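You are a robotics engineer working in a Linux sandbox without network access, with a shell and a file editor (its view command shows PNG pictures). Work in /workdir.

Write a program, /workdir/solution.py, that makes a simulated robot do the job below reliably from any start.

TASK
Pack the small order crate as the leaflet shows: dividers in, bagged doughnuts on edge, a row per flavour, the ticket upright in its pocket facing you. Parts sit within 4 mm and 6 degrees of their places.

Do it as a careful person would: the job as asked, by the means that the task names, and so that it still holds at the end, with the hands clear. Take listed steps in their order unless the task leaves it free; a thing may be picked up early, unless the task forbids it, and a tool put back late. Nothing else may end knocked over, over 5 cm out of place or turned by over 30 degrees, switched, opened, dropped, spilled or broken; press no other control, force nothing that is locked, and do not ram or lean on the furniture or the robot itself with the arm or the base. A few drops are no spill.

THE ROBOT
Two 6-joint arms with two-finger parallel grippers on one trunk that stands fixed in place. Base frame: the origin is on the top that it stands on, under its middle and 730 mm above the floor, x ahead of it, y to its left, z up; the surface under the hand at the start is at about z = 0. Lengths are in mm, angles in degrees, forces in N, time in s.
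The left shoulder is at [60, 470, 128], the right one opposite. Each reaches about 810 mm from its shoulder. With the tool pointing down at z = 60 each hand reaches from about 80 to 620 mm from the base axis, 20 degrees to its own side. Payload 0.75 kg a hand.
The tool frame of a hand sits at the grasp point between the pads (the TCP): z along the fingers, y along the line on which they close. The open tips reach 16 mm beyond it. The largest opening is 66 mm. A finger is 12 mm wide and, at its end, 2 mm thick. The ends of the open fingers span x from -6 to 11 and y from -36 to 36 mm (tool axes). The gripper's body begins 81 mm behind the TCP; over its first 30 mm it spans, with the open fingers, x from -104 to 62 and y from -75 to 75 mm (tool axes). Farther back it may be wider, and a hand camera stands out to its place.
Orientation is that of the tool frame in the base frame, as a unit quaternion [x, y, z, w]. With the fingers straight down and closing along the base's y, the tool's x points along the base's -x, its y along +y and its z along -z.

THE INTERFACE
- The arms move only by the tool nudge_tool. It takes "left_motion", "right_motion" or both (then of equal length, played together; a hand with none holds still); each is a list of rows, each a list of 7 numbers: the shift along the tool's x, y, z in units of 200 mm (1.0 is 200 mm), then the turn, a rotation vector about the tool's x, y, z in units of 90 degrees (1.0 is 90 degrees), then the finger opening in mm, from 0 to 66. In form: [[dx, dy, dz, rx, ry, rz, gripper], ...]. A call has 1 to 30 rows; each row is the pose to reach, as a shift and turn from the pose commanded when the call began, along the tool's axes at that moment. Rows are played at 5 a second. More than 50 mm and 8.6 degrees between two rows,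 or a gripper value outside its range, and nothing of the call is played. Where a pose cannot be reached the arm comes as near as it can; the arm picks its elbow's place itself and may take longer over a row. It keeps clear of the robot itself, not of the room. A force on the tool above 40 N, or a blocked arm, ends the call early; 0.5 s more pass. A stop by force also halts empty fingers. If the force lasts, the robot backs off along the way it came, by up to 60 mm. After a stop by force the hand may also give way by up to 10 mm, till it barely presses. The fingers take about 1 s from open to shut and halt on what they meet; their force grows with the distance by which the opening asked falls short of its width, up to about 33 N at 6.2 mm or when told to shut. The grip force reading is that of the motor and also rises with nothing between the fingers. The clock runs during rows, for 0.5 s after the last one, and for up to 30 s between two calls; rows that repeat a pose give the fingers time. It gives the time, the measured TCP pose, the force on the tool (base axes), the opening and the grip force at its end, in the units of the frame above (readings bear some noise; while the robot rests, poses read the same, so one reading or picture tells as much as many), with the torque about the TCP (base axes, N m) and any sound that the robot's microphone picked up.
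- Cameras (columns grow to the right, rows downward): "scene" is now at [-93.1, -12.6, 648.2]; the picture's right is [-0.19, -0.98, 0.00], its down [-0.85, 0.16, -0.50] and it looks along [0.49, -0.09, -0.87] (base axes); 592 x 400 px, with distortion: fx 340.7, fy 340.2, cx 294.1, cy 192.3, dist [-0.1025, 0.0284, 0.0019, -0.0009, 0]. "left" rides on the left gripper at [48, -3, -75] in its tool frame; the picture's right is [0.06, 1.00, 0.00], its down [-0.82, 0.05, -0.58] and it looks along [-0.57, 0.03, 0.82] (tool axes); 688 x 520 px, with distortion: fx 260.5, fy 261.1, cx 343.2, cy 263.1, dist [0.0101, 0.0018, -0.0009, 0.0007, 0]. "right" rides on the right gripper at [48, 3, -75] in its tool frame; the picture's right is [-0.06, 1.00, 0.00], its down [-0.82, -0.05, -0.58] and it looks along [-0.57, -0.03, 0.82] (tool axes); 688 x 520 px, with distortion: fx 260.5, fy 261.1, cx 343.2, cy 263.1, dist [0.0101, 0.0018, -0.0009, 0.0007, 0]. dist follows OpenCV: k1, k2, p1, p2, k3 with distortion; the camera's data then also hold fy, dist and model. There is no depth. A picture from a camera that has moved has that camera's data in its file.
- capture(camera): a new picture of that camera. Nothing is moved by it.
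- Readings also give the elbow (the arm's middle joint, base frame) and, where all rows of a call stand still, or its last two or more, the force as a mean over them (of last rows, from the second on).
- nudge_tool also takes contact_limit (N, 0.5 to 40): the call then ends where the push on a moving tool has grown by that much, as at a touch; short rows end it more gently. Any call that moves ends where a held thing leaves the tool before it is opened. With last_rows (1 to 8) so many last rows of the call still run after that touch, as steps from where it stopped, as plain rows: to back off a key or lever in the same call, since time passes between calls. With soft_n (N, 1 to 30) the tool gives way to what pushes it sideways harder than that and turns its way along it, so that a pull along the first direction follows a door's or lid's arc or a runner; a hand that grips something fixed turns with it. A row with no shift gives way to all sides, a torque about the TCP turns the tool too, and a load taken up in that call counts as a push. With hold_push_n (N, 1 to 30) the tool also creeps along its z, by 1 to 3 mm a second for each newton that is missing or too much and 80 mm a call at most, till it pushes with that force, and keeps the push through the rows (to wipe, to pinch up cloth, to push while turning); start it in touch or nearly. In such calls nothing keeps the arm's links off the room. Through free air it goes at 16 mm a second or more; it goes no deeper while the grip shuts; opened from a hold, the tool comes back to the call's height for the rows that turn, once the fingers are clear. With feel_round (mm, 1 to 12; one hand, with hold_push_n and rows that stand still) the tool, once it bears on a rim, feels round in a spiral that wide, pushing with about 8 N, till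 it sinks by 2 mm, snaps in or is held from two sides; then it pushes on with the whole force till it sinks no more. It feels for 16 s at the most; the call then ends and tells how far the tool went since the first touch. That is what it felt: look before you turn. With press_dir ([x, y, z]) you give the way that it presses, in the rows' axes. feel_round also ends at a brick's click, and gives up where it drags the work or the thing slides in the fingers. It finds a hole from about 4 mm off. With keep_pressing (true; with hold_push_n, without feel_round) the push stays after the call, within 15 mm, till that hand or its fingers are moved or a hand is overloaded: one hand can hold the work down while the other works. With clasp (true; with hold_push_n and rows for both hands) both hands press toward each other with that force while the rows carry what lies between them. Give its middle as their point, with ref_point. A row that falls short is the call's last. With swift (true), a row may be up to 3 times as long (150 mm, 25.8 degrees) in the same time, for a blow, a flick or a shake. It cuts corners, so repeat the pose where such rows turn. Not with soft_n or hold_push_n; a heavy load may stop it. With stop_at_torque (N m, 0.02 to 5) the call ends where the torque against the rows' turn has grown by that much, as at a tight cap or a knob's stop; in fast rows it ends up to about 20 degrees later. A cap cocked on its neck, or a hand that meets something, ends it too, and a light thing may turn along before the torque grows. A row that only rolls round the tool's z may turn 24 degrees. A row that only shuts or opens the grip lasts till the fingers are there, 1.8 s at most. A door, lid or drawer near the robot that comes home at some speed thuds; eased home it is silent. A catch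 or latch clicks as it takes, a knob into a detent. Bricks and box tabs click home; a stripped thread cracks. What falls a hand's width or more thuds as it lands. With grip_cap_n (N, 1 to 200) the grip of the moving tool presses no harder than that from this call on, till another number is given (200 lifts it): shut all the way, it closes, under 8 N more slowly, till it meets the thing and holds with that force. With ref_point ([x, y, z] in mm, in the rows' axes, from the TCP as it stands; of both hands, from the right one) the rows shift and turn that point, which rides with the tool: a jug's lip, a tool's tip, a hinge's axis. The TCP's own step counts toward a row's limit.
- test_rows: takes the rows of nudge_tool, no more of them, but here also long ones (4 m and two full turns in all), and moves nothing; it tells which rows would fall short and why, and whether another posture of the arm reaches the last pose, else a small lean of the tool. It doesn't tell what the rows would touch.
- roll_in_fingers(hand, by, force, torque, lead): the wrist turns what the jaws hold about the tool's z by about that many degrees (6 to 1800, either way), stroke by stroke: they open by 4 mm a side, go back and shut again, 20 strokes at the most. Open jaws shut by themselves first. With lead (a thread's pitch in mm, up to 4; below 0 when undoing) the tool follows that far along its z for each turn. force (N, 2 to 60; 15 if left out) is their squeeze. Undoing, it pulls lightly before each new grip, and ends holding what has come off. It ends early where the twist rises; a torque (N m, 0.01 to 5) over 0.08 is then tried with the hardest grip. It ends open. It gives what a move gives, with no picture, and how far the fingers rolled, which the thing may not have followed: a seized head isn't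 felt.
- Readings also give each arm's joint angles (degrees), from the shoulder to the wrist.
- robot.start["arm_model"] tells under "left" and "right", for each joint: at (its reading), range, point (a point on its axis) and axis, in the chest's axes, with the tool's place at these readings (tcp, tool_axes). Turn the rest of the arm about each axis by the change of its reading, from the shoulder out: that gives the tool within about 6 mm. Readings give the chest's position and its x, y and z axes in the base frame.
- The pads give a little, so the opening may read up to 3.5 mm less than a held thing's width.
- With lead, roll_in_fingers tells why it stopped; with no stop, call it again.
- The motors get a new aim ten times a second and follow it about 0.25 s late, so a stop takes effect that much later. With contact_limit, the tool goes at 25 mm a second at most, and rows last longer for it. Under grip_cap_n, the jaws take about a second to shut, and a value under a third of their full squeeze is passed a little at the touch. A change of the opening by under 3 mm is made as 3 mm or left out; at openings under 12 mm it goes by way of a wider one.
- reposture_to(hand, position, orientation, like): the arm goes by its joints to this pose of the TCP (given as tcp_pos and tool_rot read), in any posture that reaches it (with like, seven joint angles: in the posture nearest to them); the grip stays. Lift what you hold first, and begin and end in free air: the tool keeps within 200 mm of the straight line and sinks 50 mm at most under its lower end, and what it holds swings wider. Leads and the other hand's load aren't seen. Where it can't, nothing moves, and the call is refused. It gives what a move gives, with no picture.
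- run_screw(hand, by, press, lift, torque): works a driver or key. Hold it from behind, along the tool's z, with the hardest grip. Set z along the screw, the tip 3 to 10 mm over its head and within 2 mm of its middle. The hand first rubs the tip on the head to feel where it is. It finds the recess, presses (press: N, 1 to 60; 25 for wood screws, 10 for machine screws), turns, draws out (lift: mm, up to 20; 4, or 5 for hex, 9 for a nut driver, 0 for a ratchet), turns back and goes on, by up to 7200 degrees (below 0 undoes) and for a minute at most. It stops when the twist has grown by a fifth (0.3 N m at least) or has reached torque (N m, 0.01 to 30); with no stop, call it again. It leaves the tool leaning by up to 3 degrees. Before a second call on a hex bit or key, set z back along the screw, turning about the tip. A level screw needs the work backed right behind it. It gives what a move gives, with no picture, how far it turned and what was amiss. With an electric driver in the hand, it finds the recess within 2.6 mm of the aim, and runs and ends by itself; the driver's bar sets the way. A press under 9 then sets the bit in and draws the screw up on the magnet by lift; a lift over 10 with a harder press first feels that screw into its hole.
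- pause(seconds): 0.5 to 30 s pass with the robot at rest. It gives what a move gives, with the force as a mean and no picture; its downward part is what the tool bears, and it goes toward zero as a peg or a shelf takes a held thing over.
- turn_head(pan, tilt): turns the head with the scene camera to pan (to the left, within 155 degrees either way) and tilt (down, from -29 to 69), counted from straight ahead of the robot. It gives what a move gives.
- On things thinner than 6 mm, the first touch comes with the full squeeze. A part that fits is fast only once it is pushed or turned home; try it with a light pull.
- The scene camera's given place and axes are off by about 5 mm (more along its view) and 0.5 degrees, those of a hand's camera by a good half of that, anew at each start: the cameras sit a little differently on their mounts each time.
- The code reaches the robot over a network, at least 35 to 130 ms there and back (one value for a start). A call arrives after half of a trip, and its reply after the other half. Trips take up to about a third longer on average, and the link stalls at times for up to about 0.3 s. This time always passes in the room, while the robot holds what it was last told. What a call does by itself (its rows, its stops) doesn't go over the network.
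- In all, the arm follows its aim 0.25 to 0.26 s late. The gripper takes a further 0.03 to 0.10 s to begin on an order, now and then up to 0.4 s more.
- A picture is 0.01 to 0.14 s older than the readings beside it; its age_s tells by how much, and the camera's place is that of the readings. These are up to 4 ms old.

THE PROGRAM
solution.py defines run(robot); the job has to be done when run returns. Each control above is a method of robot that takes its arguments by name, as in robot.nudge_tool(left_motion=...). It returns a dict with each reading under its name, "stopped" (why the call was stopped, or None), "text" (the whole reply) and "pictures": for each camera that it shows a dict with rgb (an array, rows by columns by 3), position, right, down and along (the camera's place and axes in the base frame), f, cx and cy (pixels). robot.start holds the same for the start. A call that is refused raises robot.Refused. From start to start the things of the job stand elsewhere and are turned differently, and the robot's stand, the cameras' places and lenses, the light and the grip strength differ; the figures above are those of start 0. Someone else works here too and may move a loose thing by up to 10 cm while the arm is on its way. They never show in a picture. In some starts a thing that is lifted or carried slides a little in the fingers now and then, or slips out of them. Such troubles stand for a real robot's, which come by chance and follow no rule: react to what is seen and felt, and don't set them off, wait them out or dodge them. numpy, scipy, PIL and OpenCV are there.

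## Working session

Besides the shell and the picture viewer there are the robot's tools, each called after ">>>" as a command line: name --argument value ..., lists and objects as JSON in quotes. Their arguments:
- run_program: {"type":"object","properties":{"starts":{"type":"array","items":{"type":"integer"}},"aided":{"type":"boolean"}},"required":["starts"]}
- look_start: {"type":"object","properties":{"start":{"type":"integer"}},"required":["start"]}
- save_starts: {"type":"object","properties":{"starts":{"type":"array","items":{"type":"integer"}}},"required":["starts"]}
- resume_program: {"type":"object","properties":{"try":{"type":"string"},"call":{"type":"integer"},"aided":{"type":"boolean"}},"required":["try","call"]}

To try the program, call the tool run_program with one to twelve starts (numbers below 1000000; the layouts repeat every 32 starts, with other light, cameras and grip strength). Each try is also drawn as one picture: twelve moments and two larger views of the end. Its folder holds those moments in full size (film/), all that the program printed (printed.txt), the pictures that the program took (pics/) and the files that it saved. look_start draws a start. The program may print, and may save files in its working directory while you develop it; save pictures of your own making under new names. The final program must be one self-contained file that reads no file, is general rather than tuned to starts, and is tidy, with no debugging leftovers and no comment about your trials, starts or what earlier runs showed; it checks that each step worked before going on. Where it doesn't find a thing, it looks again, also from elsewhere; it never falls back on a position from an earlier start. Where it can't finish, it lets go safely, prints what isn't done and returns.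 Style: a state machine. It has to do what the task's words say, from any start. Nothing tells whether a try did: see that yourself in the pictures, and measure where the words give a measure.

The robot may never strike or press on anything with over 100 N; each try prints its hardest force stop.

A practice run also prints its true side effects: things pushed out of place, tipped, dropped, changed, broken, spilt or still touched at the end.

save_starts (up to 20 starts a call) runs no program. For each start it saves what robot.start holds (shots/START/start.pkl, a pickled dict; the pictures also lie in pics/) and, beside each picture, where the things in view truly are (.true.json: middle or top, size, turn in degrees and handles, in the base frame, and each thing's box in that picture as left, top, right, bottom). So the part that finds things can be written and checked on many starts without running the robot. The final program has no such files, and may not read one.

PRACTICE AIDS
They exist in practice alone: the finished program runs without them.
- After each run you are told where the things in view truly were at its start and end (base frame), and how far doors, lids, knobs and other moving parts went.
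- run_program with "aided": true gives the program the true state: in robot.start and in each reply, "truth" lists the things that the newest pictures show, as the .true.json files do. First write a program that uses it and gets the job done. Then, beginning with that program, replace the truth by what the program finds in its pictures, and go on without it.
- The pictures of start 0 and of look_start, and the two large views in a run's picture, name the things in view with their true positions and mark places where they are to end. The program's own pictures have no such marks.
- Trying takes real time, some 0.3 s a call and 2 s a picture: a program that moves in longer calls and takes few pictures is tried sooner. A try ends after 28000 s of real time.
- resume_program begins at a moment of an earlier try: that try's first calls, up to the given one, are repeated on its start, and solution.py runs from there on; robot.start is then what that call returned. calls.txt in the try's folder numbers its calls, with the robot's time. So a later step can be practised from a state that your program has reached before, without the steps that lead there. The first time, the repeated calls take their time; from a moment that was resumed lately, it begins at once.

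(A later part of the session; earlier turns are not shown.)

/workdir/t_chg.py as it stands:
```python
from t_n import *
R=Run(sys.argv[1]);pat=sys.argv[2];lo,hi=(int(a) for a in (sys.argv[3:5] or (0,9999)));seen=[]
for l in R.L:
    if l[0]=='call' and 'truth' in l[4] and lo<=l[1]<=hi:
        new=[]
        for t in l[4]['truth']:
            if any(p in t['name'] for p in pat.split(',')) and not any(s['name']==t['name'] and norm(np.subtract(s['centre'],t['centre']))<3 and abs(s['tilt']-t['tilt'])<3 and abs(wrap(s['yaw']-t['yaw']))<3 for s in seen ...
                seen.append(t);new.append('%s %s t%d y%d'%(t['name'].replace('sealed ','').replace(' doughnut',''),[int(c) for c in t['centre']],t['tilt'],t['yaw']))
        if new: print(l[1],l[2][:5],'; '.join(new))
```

```bash
cd /workdir && export OMP_NUM_THREADS=1 OPENBLAS_NUM_THREADS=1 && python t_chg.py 053_start196 ticket 0 700; grep -v "^      " runs/053_start196/notes.txt | cut -c1-200 | sed -n '/plan ticket/,/^\[655\]/p' | head -20;  grep -v "^      " runs/053_start196/notes.txt | cut -c1-150 | sed -n '/^\[23\] pocket/,/^\[117\]/p' | grep -v "crate right\|crate left\|reply" | head -40; echo; grep -v "^      " runs/053_start220/notes.txt | cut -c1-200 | sed -n '/^\[32[0-9]\] plan/,/^\[449\]/p' | grep "plan\|TROUBLE\|exam\|carried"; python t_chg.py 053_start220 pineapple 325 460 | tail -22
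```

```text
1 repos order ticket [275, 261, 39] t0 y-98
124 nudge ticket holder [275, 261, 12] t0 y-98
518 nudge order ticket [274, 262, 73] t1 y-98
519 nudge order ticket [273, 262, 131] t1 y-98
520 nudge order ticket [329, 84, 235] t36 y-104
521 nudge order ticket [417, -157, 140] t1 y-96
524 nudge order ticket [396, -159, 133] t1 y-97
525 nudge order ticket [402, -156, 114] t0 y-97
526 nudge order ticket [395, -160, 137] t0 y-97
529 nudge order ticket [403, -155, 111] t0 y-97
530 nudge order ticket [403, -156, 95] t1 y-97
533 nudge order ticket [404, -153, 126] t1 y-97
534 nudge order ticket [404, -152, 133] t2 y-96
537 nudge order ticket [397, -157, 119] t2 y-97
538 nudge order ticket [404, -153, 109] t3 y-96
541 nudge order ticket [403, -155, 103] t6 y-96
543 nudge order ticket [403, -155, 100] t7 y-96
548 nudge order ticket [408, -149, 125] t9 y-96
549 nudge order ticket [408, -148, 140] t9 y-96
552 nudge order ticket [398, -155, 136] t7 y-97
553 nudge order ticket [406, -152, 112] t7 y-96
554 nudge order ticket [397, -156, 139] t7 y-97
559 nudge order ticket [403, -154, 98] t10 y-96
562 nudge order ticket [404, -151, 126] t12 y-96
563 nudge order ticket [405, -151, 134] t12 y-96
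566 nudge order ticket [398, -155, 135] t12 y-97
567 nudge order ticket [405, -152, 111] t11 y-97
568 nudge order ticket [404, -154, 96] t14 y-96
570 nudge order ticket [403, -156, 94] t17 y-96
574 nudge order ticket [405, -149, 127] t21 y-96
575 nudge order ticket [401, -84, 157] t37 y-100
576 nudge order ticket [422, -147, 134] t22 y-96
579 nudge order ticket [399, -150, 134] t21 y-96
580 nudge order ticket [405, -147, 113] t22 y-97
581 nudge order ticket [404, -148, 95] t22 y-96
583 nudge order ticket [404, -150, 92] t25 y-96
587 nudge order ticket [406, -145, 127] t28 y-97
588 nudge order ticket [407, -144, 131] t28 y-96
591 nudge order ticket [401, -154, 121] t23 y-97
592 nudge order ticket [405, -151, 104] t23 y-97
595 nudge order ticket [400, -154, 124] t23 y-97
598 nudge order ticket [405, -153, 92] t23 y-97
602 nudge order ticket [408, -144, 117] t28 y-97
603 nudge order ticket [422, -145, 127] t28 y-96
606 nudge order ticket [398, -148, 123] t28 y-96
607 nudge order ticket [403, -146, 114] t27 y-97
614 nudge order ticket [405, -148, 113] t26 y-97
616 nudge order ticket [404, -144, 115] t30 y-96
617 nudge order ticket [299, 260, 130] t31 y-98
618 nudge order ticket [276, 272, 125] t30 y-98
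620 nudge order ticket [279, 268, 68] t28 y-98; ticket holder [276, 256, 12] t0 y-98
621 nudge order ticket [282, 265, 67] t27 y-97; ticket holder [279, 253, 12] t0 y-98
628 nudge order ticket [288, 310, 36] t9 y-97
[505] plan ticket [277.5 263.5] left lean 55 True grasp rest 1 cost 2.5 the ticket true-err [-2.8  2.1  0.   0.2] tilt 0
[508] part 0.68 score 0.56 [-0.2 -2.7  0.   0.   0.   1. ] true-err [-3.1 -0.7  0.   1.2] tilt 0
[511] part 0.65 score 0.59 [ 0.  -0.3  0.   0.   0.  -0.1] true-err [-3.  -1.   0.   1.1] tilt 0
[516] grasp 0.7
[517] held 0.54 [-0.2 -0.2  0. ] slid +3.7 [-3.8 -2.5  0.1] true-err [ 1.4 -4.2  0.   0.8] tilt 1
[522] crate left 0.63 [ 1.7  0.4  0.7  0.1 -0.1 -0.1]
[522] held 0.59 [-0. -0.  0.] slid +6.3 [ 0.8 -0.5 -1.2] true-err [ 0.3 -0.4 -0.4  0.2] tilt 1
[529] hover [-0.5 -1.4 -1.4  0.   0.3 -0.1]
[531] held 0.55 [ 2.6  3.6 -1.3] slid +10.6 [ 2.6  3.6 -1.3] true-err [-0.3 -0.9 -1.3  0.9] tilt 1
[531] feet [-8.  -5.9]
[531] entered False [ 3.1 -1.1 18.  -0.2 -1.7 -0.2] w 0.7
[531] seated False [ 3.1 -1.1 18.  -0.2 -1.7 -0.2] w 0.7
[535] crate left 0.68 [-0.8  0.1 -0.4  0.1 -0.   0.1]
[535] held 0.77 [-1.8 -4.2  0.2] slid +16.6 [-1.8 -4.2  0.2] true-err [ 3.1 -0.5  2.3  0.1] tilt 2
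[540] hover [ 0.3  0.1  1.6  0.1  0.1 -0.1]
  reply nudge_tool {'stopped in row 6 (left hand)': "the force on the tool changed by as much as was asked; the commanded pose now lies on the row's line, as far along as the tool got"}
  reply nudge_tool {'stopped in row 6 (left hand)': "the force on the tool changed by as much as was asked; the commanded pose now lies on the row's line, as far along as the tool got"}
  reply nudge_tool {'stopped in row 6 (left hand)': "the force on the tool changed by as much as was asked; the commanded pose now lies on the row's line, as far along as the tool got"}
[545] entered False [ 4.  -1.1 24.   0.4 -1.5 -0. ] w 0.7
[545] seated False [ 4.  -1.1 24.   0.4 -1.5 -0. ] w 0.7
[23] pocket -5.4458427
[23] map suspects [array([255. , 254.3]), array([ 252.4, -499.2]), array([ 580.9, -361.6]), array([232.6, 395. ]), array([ 588.2, -253.3])] trays [arr
[23] plan crate [ 371.6 -134.1] left lean -15 True grasp rest 1 cost 54.8 [120. 210.] true-err [-1.8 -3.7  0.  -0.2] tilt 0
[23] TROUBLE choose: no arm can make the next move
[30] crate scene 0.53 [ 0.   0.3  0.2  0.   0.  -0.1]
[30] map suspects [array([254.8, 254.1]), array([ 251.3, -499.8]), array([ 580.8, -361.6]), array([232.8, 394.7]), array([ 587.2, -252.9])] trays [arr
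[30] plan crate [ 371.3 -133.8] right lean 0 True grasp rest 1 cost 10.0 [ 300. -140.] true-err [-1.5 -3.9  0.  -0.2] tilt 0
[40] grasp 2.6
[43] carried true-err [ -2.2   3.4 131.4  -0.2] tilt 2
[52] plan divider [ 263.9 -579.2] right lean 0 True grasp rest 1 cost 0.0 the left divider true-err [ 4.3 -0.1  0.  -0. ] tilt 0
[55] part 0.77 score 0.76 [10.2 -1.5  0.   0.   0.   0. ] true-err [14.5 -1.7  0.  -0. ] tilt 0
[58] part 0.73 score 0.71 [-3.5  0.8  0.   0.   0.  -0. ] true-err [11.  -0.9  0.  -0.1] tilt 0
[63] grasp 2.6
[64] held 0.58 [-0.8 -1.1 -1. ] slid +11.4 [-0.8 -1.1 -1. ] true-err [ 6.3 -0.6  0.  -0.3] tilt 1
[69] held 0.36 [-0.  0.  0.] slid +5.8 [-0.7 -0.6  0.3] true-err [-0.6  0.8 -0.   0.1] tilt 1
[72] hover [-0.4 -0.4 -0.4 -0.  -0.1 -0. ]
[74] held 0.34 [-0. -0.  0.] slid +4.9 [-0.6 -0.6  0.3] true-err [-0.9  0.7 -0.2  0. ] tilt 1
[74] feet [-12.4 -12.4]
[74] entered True [-0.4  0.1 53.3 -0.  -0.   0. ] w 2.6
[75] seated True [-0.   0.6  1.2  0.1 -0.1  0.1] w 2.6
[80] check the left divider 0.62 score 0.50 [ 1.1 -0.  -0.1] true-err [-0.3 -0.5 -0.7 -0. ] tilt 0
[80] plan divider [ 246.4 -543.3] right lean 0 True grasp rest 1 cost 0.0 the right divider true-err [ 3.8  0.   0.  -0. ] tilt 0
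[83] part 0.80 score 0.77 [ 9.1 -1.6  0.   0.   0.  -0.1] true-err [12.9 -1.5  0.  -0.2] tilt 0
[86] part 0.64 score 0.61 [-1.8  1.   0.   0.   0.   0. ] true-err [11.1 -0.5  0.  -0.2] tilt 0
[91] grasp 2.6
[92] held 0.55 [-4.  -1.4 -1.1] slid +14.6 [-4.  -1.4 -1.1] true-err [ 6.5 -2.8  0.  -0.5] tilt 0
[97] held 0.33 [ 1.2 -3.5 -2.7] slid +11.9 [ 1.2 -3.5 -2.7] true-err [-4.8  0.4  2.3 -0.1] tilt 2
[100] hover [ 0.1  0.1 -0.1  0.  -0.1 -0.1]
[104] held 0.49 [  7.5 -11.  -10.4] slid +14.8 [  7.5 -11.  -10.4] true-err [-1.7  1.4  7.9  1.4] tilt 11
[104] feet [-36.2  -2.3]
[104] entered False [  5.5   0.4  45.8   0.3 -10.6   0.3] w 2.6
[104] seated False [  5.5   0.4  45.8   0.3 -10.6   0.3] w 2.6
[109] held 0.33 [-0.2  0.1  0.1] slid +1.7 [-0.3 -0.3  0.3] true-err [-0.5  0.5 -3.   0.6] tilt 1
[112] hover [ 0.2  0.4 -0.2 -0.1 -0.2 -0.2]
[114] held 0.50 [-0.3 -0.   0. ] slid +0.9 [-0.4 -0.3  0.1] true-err [-0.2  1.1 -2.6  0.1] tilt 1
[114] feet [-12.2 -12. ]
[114] entered True [-0.8  1.  53.6  0.1 -0.1  0.1] w 2.6
[115] seated False [-0.1  1.3 28.4  0.1 -0.2 -0.1] w 0.0
[117] TROUBLE insert: the divider has left the fingers

[327] plan pineapple [ 225.1 -764.4] right lean 10 True grasp rest 1 cost 0.1 the far pineapple doughnut true-err [1.  2.1 0.  2.4] tilt 0
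[341] TROUBLE grasp: the right arm was stopped (stopped: stopped in row 6 (right hand): the held thing left the tool; the commanded pose is now the measured one)
[359] examine pineapple [ 210.6 -706.7] score 0.71 share 0.83 (array([ 225.5, -738.1,   20.6]), array([ -1. , 100. ,  -0.3]), 'TRUE [ 233. -736.   21.] tilt 90 yaw -163.0')
[359] plan pineapple [ 225.5 -738.1] right lean 0 False drag rest 1 cost 6.9 [ 205.5 -703.4] true-err [-7.8  0.2 -0.4  0.8] tilt 90
[377] examine pineapple [ 205.5 -703.4] score 0.69 share 0.80 (array([ 206.8, -707.5,   20. ]), array([ 3.6, 99.9,  2.3]), 'TRUE [ 215. -706.   21.] tilt 90 yaw -164.0')
[377] plan pineapple [ 206.8 -707.5] right lean 0 False scoop rest 1 cost 4.0 [ 160. -670.] true-err [-8.3  0.8 -0.5  2.5] tilt 90
[395] carried true-err [-0.5 -6.9 -1.2  0.4] tilt 3
[408] examine pineapple [ 159.2 -669.4] score 0.63 share 0.70 (array([ 150.7, -668.8,   37.4]), array([  2.2,  -1.8, 100. ]), 'TRUE [ 157. -669.   36.] tilt 0 yaw 91.0')
[408] plan pineapple [ 150.7 -668.8] right lean 0 True grasp rest 1 cost 0.0 the far pineapple doughnut true-err [0.3 6.3 1.4 1.4] tilt 0
[435] plan pineapple [  98.  -336.5] right lean 10 False grasp rest 1 cost 2.0 [ 100. -160.] true-err [ 3.4  2.5  0.  -4.8] tilt 0
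[449] TROUBLE set_down: the right arm was stopped (stopped: stopped in row 11 (right hand): the held thing left the tool; the commanded pose is now the measured one)
394 nudge pineapple [212, -701, 151] t49 y-163
395 nudge pineapple [168, -670, 140] t3 y90
396 nudge pineapple [168, -671, 61] t3 y89
397 nudge pineapple [168, -669, 38] t25 y90
400 nudge pineapple [180, -669, 35] t43 y90
401 nudge pineapple [176, -669, 37] t29 y91
402 nudge pineapple [157, -669, 36] t0 y91
420 nudge pineapple [156, -670, 72] t1 y91
421 nudge pineapple [156, -671, 137] t1 y91
422 nudge pineapple [412, -394, 143] t1 y-100
423 nudge pineapple [415, -360, 141] t1 y-89
426 nudge pineapple [416, -371, 137] t0 y-89
427 nudge pineapple [413, -364, 124] t1 y-89
428 nudge pineapple [413, -364, 102] t1 y-89
430 nudge pineapple [415, -364, 40] t0 y-89
446 nudge pineapple [101, -338, 36] t0 y-16
447 nudge pineapple [99, -337, 72] t1 y-16
448 nudge pineapple [99, -338, 138] t2 y-16
449 nudge pineapple [-244, -118, -673] t106 y62
450 repos pineapple [46, 404, -688] t10 y-147
451 nudge pineapple [226, 435, -707] t85 y36
452 pause pineapple [227, 439, -709] t90 y13
```

```bash
cd /workdir && ls && wc -l parts/*.py && cat build.py && cat parts/p8_job.py
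```

```text
__pycache__
_all.py
build.py
cal.pkl
campose.pkl
cfit.py
cfit2.py
cfit3.py
cfit4.py
dev.py
devlib.py
dn.pkl
e1.py
e2.py
e3.py
ex.pkl
fr.py
geo.py
kin.py
lay.py
mont.py
parts
parts_v1
parts_v2
parts_v3
parts_v4
parts_v5
parts_v6
parts_v7
pics
plotlay.py
poses0.pkl
poses1.pkl
poses2.pkl
rep.py
runs
shots
solution.py
start0
sub.py
t_51.py
t_acc.py
t_arm.py
t_blk.py
t_cal.py
t_cal2.py
t_cal3.py
t_calls.py
t_chg.py
t_crate.py
t_div.py
t_dn0.py
t_dn1.py
t_dn2.py
t_dn3.py
t_dn4.py
t_dn5.py
t_dv0.py
t_dvs.py
t_ekf.py
t_ex.py
t_fing.py
t_fr.py
t_glob.py
t_gr.py
t_h.py
t_h2.py
t_hc.py
t_hc2.py
t_held.py
t_heldstat.py
t_insp.py
t_lane.py
t_lean.py
t_log.py
t_lost.py
t_mov.py
t_mov2.py
t_n.py
t_near.py
t_o.py
t_pics.py
t_plan.py
t_plan2.py
t_plan3.py
t_probe.py
t_reg.py
t_rep.py
t_right.py
t_room.py
t_sc.py
t_sc.sh
t_sc2.py
t_scene.py
t_scene2.py
t_sco.py
t_seat.py
t_self.py
t_slide.py
t_slips.py
t_tilt.py
t_tilt2.py
t_tilt3.py
t_tk.py
t_tk2.py
t_tk3.py
t_top.py
t_tq.py
t_tr.py
t_tr2.py
t_turn.py
t_wall.py
t_wall2.py
t_wall3.py
t_wide.py
t_wide2.py
t_worlds.py
t_z.py
topv.py
tri.py
world.pkl
worlds
x_arm.py
x_card.py
x_crate.py
x_dev.py
x_drop.py
x_drop1.py
x_flat.py
x_flat_pinch.py
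x_foot.py
x_knock.py
x_lane.py
x_probe.py
x_scoop.py
x_self.py
x_top.py
x_wall.py
zoom.py
   102 parts/p1_geometry.py
   109 parts/p2_kinematics.py
   249 parts/p3_vision.py
   163 parts/p4_shapes.py
   220 parts/p5_search.py
   495 parts/p6_plan.py
   189 parts/p7_arm.py
   701 parts/p8_job.py
  2228 total
import glob,sys,re
def source(skip=()):
    return ''.join(open(f).read() for f in sorted(glob.glob('/workdir/parts/p*.py')) if not any(k in f for k in skip))
if __name__=='__main__':
    s=source()
    import ast,collections
    N=[]
    for n in ast.parse(s).body:
        if isinstance(n,(ast.FunctionDef,ast.ClassDef)):
            N.append(n.name)
            if isinstance(n,ast.ClassDef): N+=[n.name+'.'+m.name for m in n.body if isinstance(m,ast.FunctionDef)]
        elif isinstance(n,ast.Assign): N+=[x.id for t in n.targets for x in ast.walk(t) if isinstance(x,ast.Name)]
    D=[k for k,c in collections.Counter(N).items() if c>1]
    assert not D,D
    if sys.argv[1:]:
        s=s.replace('            print(f"Trouble in the state {state}: {trouble}.")\n','')
        s+=''.join(open(f).read() for f in sys.argv[1:])
    else: s=re.sub(r'(?m)^ +note\(.*\n','',s)
    open('/workdir/solution.py','w').write(s.rstrip()+'\n')
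# ---------------------------------------------------------------------------- the job

TUCKED = np.array([-10.0, 90, 0, 100])
HEAD_TURNS = (((0, 60), (42, 58), (-42, 58)), ((15, 50), (70, 62), (-70, 62), (-15, 68)))
DITHER = ((0, 0), (0, 1.2), (0, -1.2), (1.2, 0), (-1.2, 0), (0, 2.4), (0, -2.4))
PATIENCE = 14       # troubles in a row before the job is given up
FAINT = 0.12        # a held part that shows less well is not where it is thought to be
MOST_PLANS = 100
MOST_SEATINGS = 4   # of one place
CARD_PLAY = {"divider": (6, 1.5, 2), "ticket": (2, 2, 0.4)}    # in fingers that have just shut


class Job:
    """The states of the job. Each is a method that returns the name of the next."""

    def __init__(self, robot):
        self.robot = robot
        self.balances = {camera: Balance() for camera in ("scene", *SIDES)}
        first = {side: View(side, robot.start["pictures"][side], self.balances[side]) for side in SIDES}
        self.calibration = Calibration({side: inv(reading_of(robot.start, side)) @ first[side].stated for side in SIDES})
        self.arms = {side: Arm(robot, side, self.calibration) for side in SIDES}
        self.views, self.clutter, self.calibrated, self.disturbed = [], None, False, False
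        self.crate = Part(KINDS["crate"], None)
        self.parts, self.trays, self.holders = [], [], {}
        self.suspects, self.cleared, self.traces = [], [], []
        self.packed, self.askew, self.seatings, self.failures = [], set(), Counter(), []
        self.plan, self.grip, self.held_shape, self.seat = NO_PLAN, None, None, None
        self.plans = self.troubles = self.misses = 0

    # ------------------------------------------------------------------ what is known

    @property
    def arm(self):
        return self.arms[self.plan.side]

    @property
    def load(self):
        return NO_LOAD if self.grip is None else load_of(self.plan.part.kind, self.grip)

    def things(self, without=None):
        """The kind and the pose of the crate and of each part, loose or packed."""
        loose = [(part.kind, part.pose) for part in [self.crate] + self.parts if part is not without and part.pose is not None]
        return loose + [(place.kind, self.crate.pose @ place.pose) for place in self.packed]

    def doughnuts(self):
        return [pose for kind, pose in self.things() if kind.name in FLAVOURS]

    def bodies(self, without=None):
        pieces = [(piece, pose) for kind, pose in self.things(without) for piece in kind.pieces]
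        return pieces + [(TRAY, tray) for tray in self.trays] + list(self.holders.values())

    def planner(self, without=None):
        if without is None and self.grip is not None:
            without = self.plan.part
        return Planner(self.calibration, Room(self.clutter, self.bodies(without)), self.failures)

    def open_places(self):
        """The empty places of the first step of the leaflet that has any."""
        steps = ([place for place in step if place not in self.packed] for step in STEPS)
        return next((places for places in steps if places), [])

    def wanted(self, name):
        return sum(place.kind.name == name for place in PLACES if place not in self.packed)

    def lacking(self, name):
        """How many more parts of a kind are wanted than are known."""
        return self.wanted(name) - sum(part.kind.name == name for part in self.parts)

    def missing(self):
        return [name for name in FLAVOURS if self.lacking(name) > 0]

    def over_crate(self, pose):
        return covers(box(125, 107, 0, 73), self.crate.pose, pose)

    def strays(self):
        """What is loose in the crate: the topmost first, and what leans before what it leans on."""
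        parts = [part for part in self.parts if self.over_crate(part.pose) and self.wanted(part.kind.name)]
        return sorted(parts, key=lambda part: -part.pose[2, 3] - 20 * part.fallen)

    def free_places(self, part):
        """The empty places for a part; a doughnut keeps away from where another is loose."""
        others = [other for other in self.strays() if other is not part and part.kind.name in FLAVOURS]
        return [place for place in places_of(part.kind) if place not in self.packed
                and all(gap(other.pose, self.crate.pose @ place.pose) > 45 + 70 * other.fallen for other in others)]

    def holding(self):
        kind = self.plan.part.kind
        return kind.width / 2 - 0.7 < self.arm.width < kind.width + (6 if self.plan.hold.square else 25)

    def may_retry(self):
        """Whether to try the place again with the same grip; each miss pushes a doughnut up in the fingers."""
        return self.misses < (3 if self.plan.part.kind.name in FLAVOURS else len(DITHER))

    def distrust_hold(self, cost):
        self.failures.append((self.plan.side, self.plan.part.pose @ self.plan.hold.tool, cost))

    def lose_track(self, *poses):
        """Forgets the doughnut of the plan, which is to be sought about these poses."""
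        self.parts.remove(self.plan.part)
        self.traces = [pose[:3, 3] for pose in poses]
        self.suspects, self.cleared = self.traces[:], []
        self.disturbed |= any(gap(pose, self.crate.pose) < 170 for pose in poses)

    def unpack(self, place, pose):
        self.packed.remove(place)
        self.parts.append(Part(place.kind, pose))

    # ------------------------------------------------------------------ seeing

    def look(self, camera):
        view = View(camera, self.robot.capture(camera=camera)["pictures"][camera], self.balances[camera])
        if self.grip is not None and camera == self.plan.side and self.plan.part.kind.name in FLAVOURS:
            bag = view.pixels(apply(inv(self.grip @ self.calibration.mount(camera)), 1.15 * BUN))
            view.maps["hand"] = np.maximum(view["robot"], filled(view.rgb.shape[:2], bag))
        return self.calibration.correct(view)

    def see_fingers(self, view, opening):
        """Learns from the fingers how the camera sits on the hand."""
        expected = self.calibration.expect(lambda: inv(self.calibration.mount(view.camera)), spread(0.1, 0.1, 0.1, 0.02, 0.02, 0.02))
        found = fit(view, finger_shape(opening), *expected[:2])
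        note(self, "fingers", view, found)
        if found.share > 0.4:
            self.calibration.learn(expected, found)

    def see_crate(self, view, least, rounds=3):
        """Learns from the crate; gives its pose as this view has it, or None if it does not show."""
        def model():
            return inv(self.calibration.camera(view)) @ self.calibration.crate()

        lever = carry(inv(model()))
        expected = self.calibration.expect(model, lever @ Calibration.UNMODELLED @ lever.T)
        dividers = [place.pose for place in STEPS[0] if place in self.packed and place is not self.plan.place]
        found = fit(view, divided(crate_shape, dividers), *expected[:2], divided(crate_outline, dividers), rounds)
        note(self, "crate", view, found, expected[0])
        if found.share < least:
            return None
        self.calibration.learn(expected, found)
        self.crate.pose = self.calibration.crate()
        return self.calibration.correct(view).pose @ found.pose

    def follow_crate(self, view, least=0.38):
        """The pose of the crate, which may have been nudged, in a view of a hand."""
        for sigma, sigma_yaw, rounds, share in ((1.5, 0.6, 3, 0.55), (8, 4, 9, least)):
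            self.calibration.loosen_crate(sigma, sigma_yaw)
            crate = self.see_crate(view, share, rounds)
            if crate is not None:
                return crate
        raise Trouble("the crate is not where it was")

    def follow_part(self, part, sigma, sigma_yaw, must_show=True):
        """Corrects, with the working hand's camera, the pose of a loose part."""
        view = self.look(self.plan.side)
        if part is self.crate:
            self.follow_crate(view, 0.33)
            return
        if part.fallen:
            hide_behind(view, self.bodies(part), part.pose[:3, 3])
        look = part.kind.packed_look if self.over_crate(part.pose) else part.kind.loose_look
        found = recognise(view, look, part.pose, on_table(sigma, sigma_yaw, along=4 if part.kind.name == "divider" else 1), 3)
        note(self, "part", view, found, part.pose)
        if found.score > (0.15 if part.fallen else 0.22):
            part.pose = found.pose
        elif must_show:
            raise Trouble(f"the {part.kind.name} is not where it was")

    def follow_grip(self, view, play=(4, 6, 7)):
        """Corrects how the part sits in the fingers, given its `play` along, down and round; tells how well it shows."""
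        kind, mount = self.plan.part.kind, self.calibration.mount(view.camera)
        if not self.holding():
            raise Trouble(f"the {kind.name} has left the fingers")
        guess, pinch = inv(self.grip @ mount), self.grip @ frame(PINCH)

        def fitted(swung, along, down, swing):
            doubt = carry(pinch) @ spread(along, 0.2, down, 0.3, swing, 0.3) @ carry(pinch).T
            found = fit(view, self.held_shape, guess @ pinch @ turn(1, swung) @ inv(pinch), doubt, rounds=3)
            return found._replace(score=found.score - (swung / swing) ** 2 / 2)

        still = fitted(0, 0.7, 0.7, 0.4)
        slid = max((fitted(swung, *play) for swung in ((0,) if still.share > 0.2 else (0, -20, 20))), key=lambda f: f.score)
        moved_by = norm(apply(inv(guess) @ slid.pose, kind.body) - kind.body, axis=1).mean()
        best = slid if slid.score > still.score + 5 else still
        found = best if moved_by > 1.7 + kind.width / 40 else still
        note(self, "held", view, found, guess, still, slid)
        if found.share > 0.2:
            self.grip = inv(mount @ found.pose)
        return best.share

    def has_entered(self, depth):
        """Whether both ends of the held part are so far inside their place; one may have caught on the rim and swung."""
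        place, kind = self.plan.place, self.plan.part.kind
        shows = self.follow_grip(self.look(self.plan.side)) > FAINT
        feet = apply(place.pose @ inv(self.seat) @ self.arm.tool @ inv(self.grip), kind.body[kind.body[:, 2] < 0])[:, 2]
        note(self, "feet", None, feet[::2] - place.mouth)
        return shows and feet.max() < place.mouth - depth and (kind.name != "ticket" or np.ptp(feet) < 7)

    def verify(self, views, places):
        """Counts a part as loose again if it does not sit in its place, going by the view that shows it best."""
        crates, empty = [self.follow_crate(view) for view in views], []
        for place in places:
            seats = [crate @ place.pose for crate in crates]
            fits = [recognise(view, place.kind.packed_look, seat, on_table(3, 4), 3) for view, seat in zip(views, seats)]
            best = np.argmax([found.score for found in fits])
            miss = inv(seats[best]) @ fits[best].pose
            if len(views) > 1:
                miss = misfit([(view, inv(view.pose) @ seat) for view, seat in zip(views, seats)], place.kind, miss)
                note(self, "misfit", None, change_of(miss))
            note(self, "check", views[best], fits[best], seats[best], place)
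            if fits[best].score < 0.08:
                empty.append(place)
            elif not off_seat(place.kind, change_of(miss)):
                self.askew.discard(place)
            elif self.seatings[place] < MOST_SEATINGS:
                self.unpack(place, seats[best] @ miss)
            else:
                self.askew.add(place)
        if empty:
            self.packed = [place for place in self.packed if place not in empty]
            self.traces, self.cleared, self.disturbed = [(self.crate.pose @ place.pose)[:3, 3] for place in empty], [], True
            raise Trouble(f"{empty[0].name} is not in its place")

    def look_around(self, thoroughly):
        """Takes new views of the table: with the head, and if need be with the hands too."""
        self.views = []
        for pan, tilt in HEAD_TURNS[0] + HEAD_TURNS[1] * thoroughly:
            self.robot.turn_head(pan=pan, tilt=tilt)
            self.views.append(self.look("scene"))
        if self.clutter is None:
            self.clutter = clutter_of(self.views, [])
        for side, waist, roll in product(SIDES * thoroughly, (0, 45, 90), (0, 160)):
            joints = np.r_[waist * -np.sign(SHOULDERS[side][1]), TUCKED, roll]
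            if self.grip is None and self.planner().strain(side, joints) < 3:
                self.go(side, joints)
< truncated lines 402-574 >
....parts)
        note(self, "plan", None, plan)
        if plan.cost > HOPELESS + 3 * self.troubles:
            raise Trouble("no arm can make the next move")
        self.plan, self.misses = plan, 0
        return "approach"

    def choose_part(self, places):
        """A fallen doughnut comes first, unless it is hard to get at."""
        kind, crate = places[0].kind, self.crate.pose
        parts = [part for part in self.parts if part.kind is kind or part.fallen and self.wanted(part.kind.name)]
        if not parts:
            raise Trouble(f"no {kind.name} is in sight")
        plan = cheapest(self.planner(part).righting(part, crate) for part in parts if part.fallen)
        standing_parts = [part for part in parts if not part.fallen]
        if plan.cost > 4 * RELAY_COST and standing_parts:
            move = self.planner().next_move(standing_parts, places, crate)
            if move.cost > 6 * RELAY_COST and kind.name in FLAVOURS:
                move = cheapest([move, *(self.planner(part).freeing(part) for part in standing_parts)])
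            return move if move.cost < max(plan.cost, HOPELESS) else plan
        return plan

    def choose_in_crate(self, part):
        """Deals with a part that is loose in the crate; doughnuts that hem a fallen one in are taken out first."""
        def hems_in(pose):
            return (abs((pose - part.pose)[:3, 3] @ crate[:3, :3]) < (35, 85, 45)).all()

        crate, planner, places = self.crate.pose, self.planner(part), self.free_places(part)
        if not part.fallen:
            return planner.next_move([part], places, crate) if places else planner.clearing(part, crate)
        plans = [planner.righting(part, crate)]
        if plans[0].cost > 5 * RELAY_COST:
            for place in self.packed[:]:
                if place.kind.name in FLAVOURS and hems_in(crate @ place.pose):
                    self.unpack(place, crate @ place.pose)
            plans += [self.planner(other).clearing(other, crate) for other in self.parts if not other.fallen and hems_in(other.pose)]
        return cheapest(plans)

    def choose_for_held(self):
        """Packs what is in the hand if it can; else a doughnut goes to a stop, and a card back to where it stood."""
        planner, held = self.planner(), self.plan._replace(cost=0, hold=self.plan.hold._replace(tool=self.grip, held=self.grip))
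        plan = cheapest(planner.packing([held], place, self.crate.pose) for place in self.free_places(held.part))
        if plan.cost < HOPELESS and held.hold.square and self.may_retry():
            self.plan = plan._replace(hold=self.plan.hold)
            return "align"
        if self.plan.place:
            self.distrust_hold(4)
            self.plan = self.plan._replace(goal=held.part.pose, place=None)
        if held.part.kind.name in FLAVOURS:
            stop = planner.relay([held], places_of(held.part.kind)[0], self.crate.pose)
            self.plan = self.plan._replace(goal=stop.goal if stop.cost < HOPELESS else self.plan.goal)
        return "set_down"

    def examine(self):
        """Looks closely, from three sides, where a missing doughnut is suspected."""
        near = np.r_[self.suspects.pop(0)[:2], 50]
        self.cleared.append(near)
        side = min(SIDES, key=lambda side: abs(norm((near - SHOULDERS[side])[:2]) - 340))
        self.arms[side].opening = 66
        views = [self.view_of(side, near, 170, tilt, lean, (0, 30, -30)[self.troubles % 3]) for tilt, lean in ((25, 15), (0, -15), (-25, 15))]
        fits = {flavour: find_fallen(views, flavour, near, self.doughnuts()) for flavour in self.missing()}
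        flavour = max(fits, key=lambda name: fits[name].score)
        note(self, "examine", None, (views, flavour, near, self.doughnuts(), fits[flavour]))
        if fits[flavour].score > 0.2:
            self.parts.append(Part(KINDS[flavour], settled(fits[flavour].pose)))
        return "choose"

    def approach(self):
        """Looks at the part from above; plans anew if it is not as it was thought to be."""
        part, hold = self.plan.part, self.plan.hold
        before = part.pose
        self.arm.opening = part.kind.opening
        high = self.calibration.joints(self.plan.side, self.above(part.pose @ hold.tool @ shift(z=-50), rise_of(part.kind, part.pose) - 40))
        if self.planner().cut_off(self.plan.side, high):
            self.distrust_hold(HOPELESS)
            return "choose"
        self.go(self.plan.side, high)
        self.follow_part(part, 7, 10)
        if gap(before, part.pose) > 15 or norm(between(before, part.pose)[3:]) > 12:
            return "choose"
        tools = [shift(z=height) @ part.pose @ hold.tool for height in (50, 25, -2)]
        if not all(within_limits(self.calibration.joints(self.plan.side, tool)) for tool in tools) or not self.arm.allows(tools):
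            self.distrust_hold(HOPELESS)
            return "choose"
        return hold.state

    def grasp(self):
        part, hold, arm = self.plan.part, self.plan.hold, self.arm
        tips = apply(part.pose @ hold.tool, [(PINCH[0], side * (part.kind.opening / 2 + 6), -4) for side in (-1, 1)])
        up = unit(Z - part.pose[2, 1] * part.pose[:3, 1])
        if self.planner(part).room.clearance(np.c_[tips, (6, 6)]) < 6:
            arm.opening = min(part.kind.opening, part.kind.width + 8)
        arm.glide(frame(25 * up) @ part.pose @ hold.tool @ shift(z=-25), 12)
        self.follow_part(part, 2, 3, must_show=not part.fallen)
        arm.settle(frame((30 + 10 * (part is self.crate)) * up) @ part.pose @ hold.tool)
        if not arm.lower(part.pose @ hold.tool, 3):
            raise Trouble(f"the fingers landed on the {part.kind.name}")
        arm.rest()
        arm.grip(0, part.kind.force)
        note(self, "grasp", None, arm.width)
        if not self.holding():
            raise Trouble(f"the fingers missed the {part.kind.name}")
        self.grip = hold.tool @ moved(between(part.pose @ hold.tool, arm.tool) * ([1, 0, 1, 0, 1, 0] if hold.square else 1))
        self.held_shape = part.kind.held_shape
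        if part.kind.name in FLAVOURS and hold.square:
            view = self.look(arm.side)
            note(self, "reference", view, None, inv(self.grip @ self.calibration.mount(arm.side)))
            self.held_shape = tailored(view, self.held_shape, inv(self.grip @ self.calibration.mount(arm.side)))
        elif part.kind.name in CARD_PLAY and self.follow_grip(self.look(arm.side), CARD_PLAY[part.kind.name]) < 0.3:
            self.grip = None
            raise Trouble(f"the {part.kind.name} does not sit in the fingers as it should")
        self.withdraw(rise_of(part.kind, part.pose))
        return "align" if self.plan.place else "set_down"

    def scoop(self):
        """Tips a flat doughnut up: one finger presses on its far half and goes on, till the other has it from below."""
        part, hold, arm = self.plan.part, self.plan.hold, self.arm
        arm.opening = OPENINGS[hold.state]
        arm.glide(shift(z=35) @ part.pose @ hold.tool, 12)
        self.follow_part(part, 2, 3, must_show=False)
        self.distrust_hold(1)
        start = part.pose @ hold.tool
        arm.settle(start)
        arm.stroke(stroke_of(part, hold), 4, 4)
        note(self, "stroke", None, change_of(inv(start) @ arm.tool))
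        lifted = shift(z=25) @ arm.tool
        for _ in range(2):
            with suppress(Stopped):    # the doughnut may turn in the fingers, which feels like losing it
                arm.grip(0, 6)
                note(self, "scoop", None, arm.width)
                arm.glide(lifted, 3, free=False)
        if self.holding():
            self.grip = scooped(hold, arm.width)
        else:
            arm.grip(66)
            self.lose_track(part.pose)
        self.withdraw(rise_of(part.kind, part.pose) - 25)
        return "choose"

    def drag(self):
        """Slides a doughnut along with the fingertips."""
        part, hold, arm = self.plan.part, self.plan.hold, self.arm
        arm.opening = OPENINGS[hold.state]
        arm.glide(shift(z=35) @ part.pose @ hold.tool, 12)
        self.distrust_hold(2)
        arm.settle(part.pose @ hold.tool)
        arm.stroke((self.plan.goal - part.pose)[:3, 3], 5)
        arm.rest()
        self.withdraw(rise_of(part.kind, part.pose))
        self.lose_track(self.plan.goal)
        return "choose"

    def set_down(self):
        part, goal, arm = self.plan.part, self.plan.goal, self.arm
        self.go_to(arm.side, self.above(goal @ self.grip, rise_of(part.kind, goal)))
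        if not self.holding():
            raise Trouble(f"the {part.kind.name} has left the fingers")
        if self.plan.hold.state == "scoop":
            self.grip = scooped(self.plan.hold, arm.width)
        elif part is not self.crate and self.plan.hold.square:
            self.follow_grip(self.look(arm.side))
        note(self, "carried", None, None)
        arm.glide(shift(z=25) @ goal @ self.grip, 10)
        arm.lower(shift(z=-1) @ goal @ self.grip, 4)
        arm.rest()
        righted, part.pose = part.fallen, levelled(arm.tool @ inv(self.grip), goal)
        arm.grip(66 if righted else part.kind.opening)
        self.grip = None
        self.withdraw(rise_of(part.kind, goal), unit(Z - righted * arm.tool[:3, 2]))
        if righted:
            self.lose_track(part.pose)
        if part is self.crate:
            self.calibration.set_crate(part.pose, 5, 3)
            self.follow_crate(self.view_crate(arm.side))
        return "choose"

    def align(self):
        """Brings the part over its place, and sees how the two lie to each other."""
        place, arm, kind = self.plan.place, self.arm, self.plan.part.kind
        seat = min((place.pose @ side for side in kind.turns), key=lambda pose: abs(between(self.plan.goal, self.crate.pose @ pose)[5]))
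        aside, over = (shift(z=rise_of(kind, seat)) @ self.crate.pose @ step @ seat @ self.grip for step in (place.aside, SAME))
        self.go_to(arm.side, aside if self.planner().strain_at(arm.side, aside, self.load) < 5 else over)
        view = self.look(arm.side)
        self.seat = self.follow_crate(view) @ seat
        if self.follow_grip(view) < FAINT and self.misses:
            self.misses = len(DITHER)
            return "choose"
        if not arm.allows([self.seat @ shift(z=height) @ self.grip for height in (50, 25, -2)]):
            self.distrust_hold(HOPELESS)
            self.misses = len(DITHER)
            return "choose"
        return "insert"

    def insert(self):
        place, arm, kind = self.plan.place, self.arm, self.plan.part.kind
        depth = place.mouth - place.pose[2, 3] - kind.body[:, 2].min()
        seat = self.seat @ shift(*DITHER[self.misses])

        def tool(height):
            return seat @ shift(z=height) @ self.grip

        for _ in range(3):
            arm.settle(tool(depth + 7))
            miss = change_of(inv(seat @ shift(z=depth + 7)) @ arm.tool @ inv(self.grip))
            if abs(miss[1]) < 0.7 and abs(miss[0]) < 1.1:
                break
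        note(self, "hover", None, miss)
        entered = arm.lower(tool(depth - 12), 5) and self.has_entered(6)
        note(self, "entered", None, entered)
        seated = entered and (arm.lower(tool(0), 1.5) or arm.tool[2, 3] - tool(0)[2, 3] < 4)
        note(self, "seated", None, seated)
        arm.rest()
        if not self.holding():
            raise Trouble(f"the {kind.name} has left the fingers")
        if not seated:
            self.disturbed |= kind.name in FLAVOURS
            arm.glide(tool(depth + 20), 5, free=False)
            self.misses += 1
            return "align" if self.may_retry() else "choose"
        return "release"

    def release(self):
        """Lets go; the part counts as packed unless the check says otherwise."""
        self.arm.grip(max(self.plan.part.kind.width + 6, 14))
        self.parts.remove(self.plan.part)
        self.packed.append(self.plan.place)
        self.seatings[self.plan.place] += 1
        self.grip = None
        self.withdraw(75)
        return "check"

    def check(self):
        self.verify([self.look(self.plan.side)], [self.plan.place])
        self.troubles = 0
        return "choose"

    def inspect(self):
        """Looks over all that is packed: at the end, and when something may have hit it."""
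        side = self.nearest_first()[0]
        self.arms[side].opening, self.disturbed = 66, False
        self.verify([self.view_crate(side, tilt, roll) for tilt, roll in ((10, 35), (-10, -35))], self.packed[:])
        return "choose" if self.open_places() else "finish"

    def recover(self):
        """Frees the working hand from whatever it is among. A card that is lost over its place may have dropped into it."""
        if self.plan.side:
            arm, part, place = self.arm, self.plan.part, self.plan.place
            arm.rest()
            arm.pause(6)    # a light grip is slow to shut on nothing
            traces = [part.pose]
            if self.grip is None:
                self.distrust_hold(4)
            elif not self.holding():
                if place and part.kind.name in CARD_PLAY and gap(arm.tool @ inv(self.grip), self.crate.pose @ place.pose) < 10:
                    return "release"
                self.grip, traces = None, [arm.tool, part.pose]
            elif not place:
                self.failures.append((arm.side, self.plan.goal @ self.grip, 4))
            if self.grip is None and part in self.parts and part.kind.name in FLAVOURS:
                self.lose_track(*traces)
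            if self.grip is None and arm.opening == 0:
                arm.grip(part.kind.opening)
            self.calibrated &= part is not self.crate or self.grip is not None    # it may have come down any way round
            if arm.tool[2, 3] < 150:
                self.withdraw(max(170 - arm.tool[2, 3], 40))
            if self.grip is None:
                self.plan = NO_PLAN
        return "survey" if self.troubles <= PATIENCE else "give_up"

    def give_up(self):
        """Puts back what is in the hand."""
        if self.grip is not None:
            if self.plan.place:
                self.plan = self.plan._replace(goal=self.plan.part.pose, place=None)
            self.set_down()
        return "finish"

    def finish(self):
        if self.clutter is not None:
            self.go(SIDES[0], HOME)
        return "report"

    def report(self):
        missing = [place.name for place in PLACES if place not in self.packed or place in self.askew]
        print(f"Not done: {', '.join(missing)}." if missing else "The crate is packed.")


def run(robot):
    job, state = Job(robot), "start"
    while state:
        try:
            state = getattr(job, state)()
        except (Trouble, robot.Refused) as trouble:
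            note(job, "TROUBLE", None, f"{state}: {trouble}")
            print(f"Trouble in the state {state}: {trouble}.")
            job.troubles += 1
            state = "recover" if job.troubles <= PATIENCE + 3 else "report"
```

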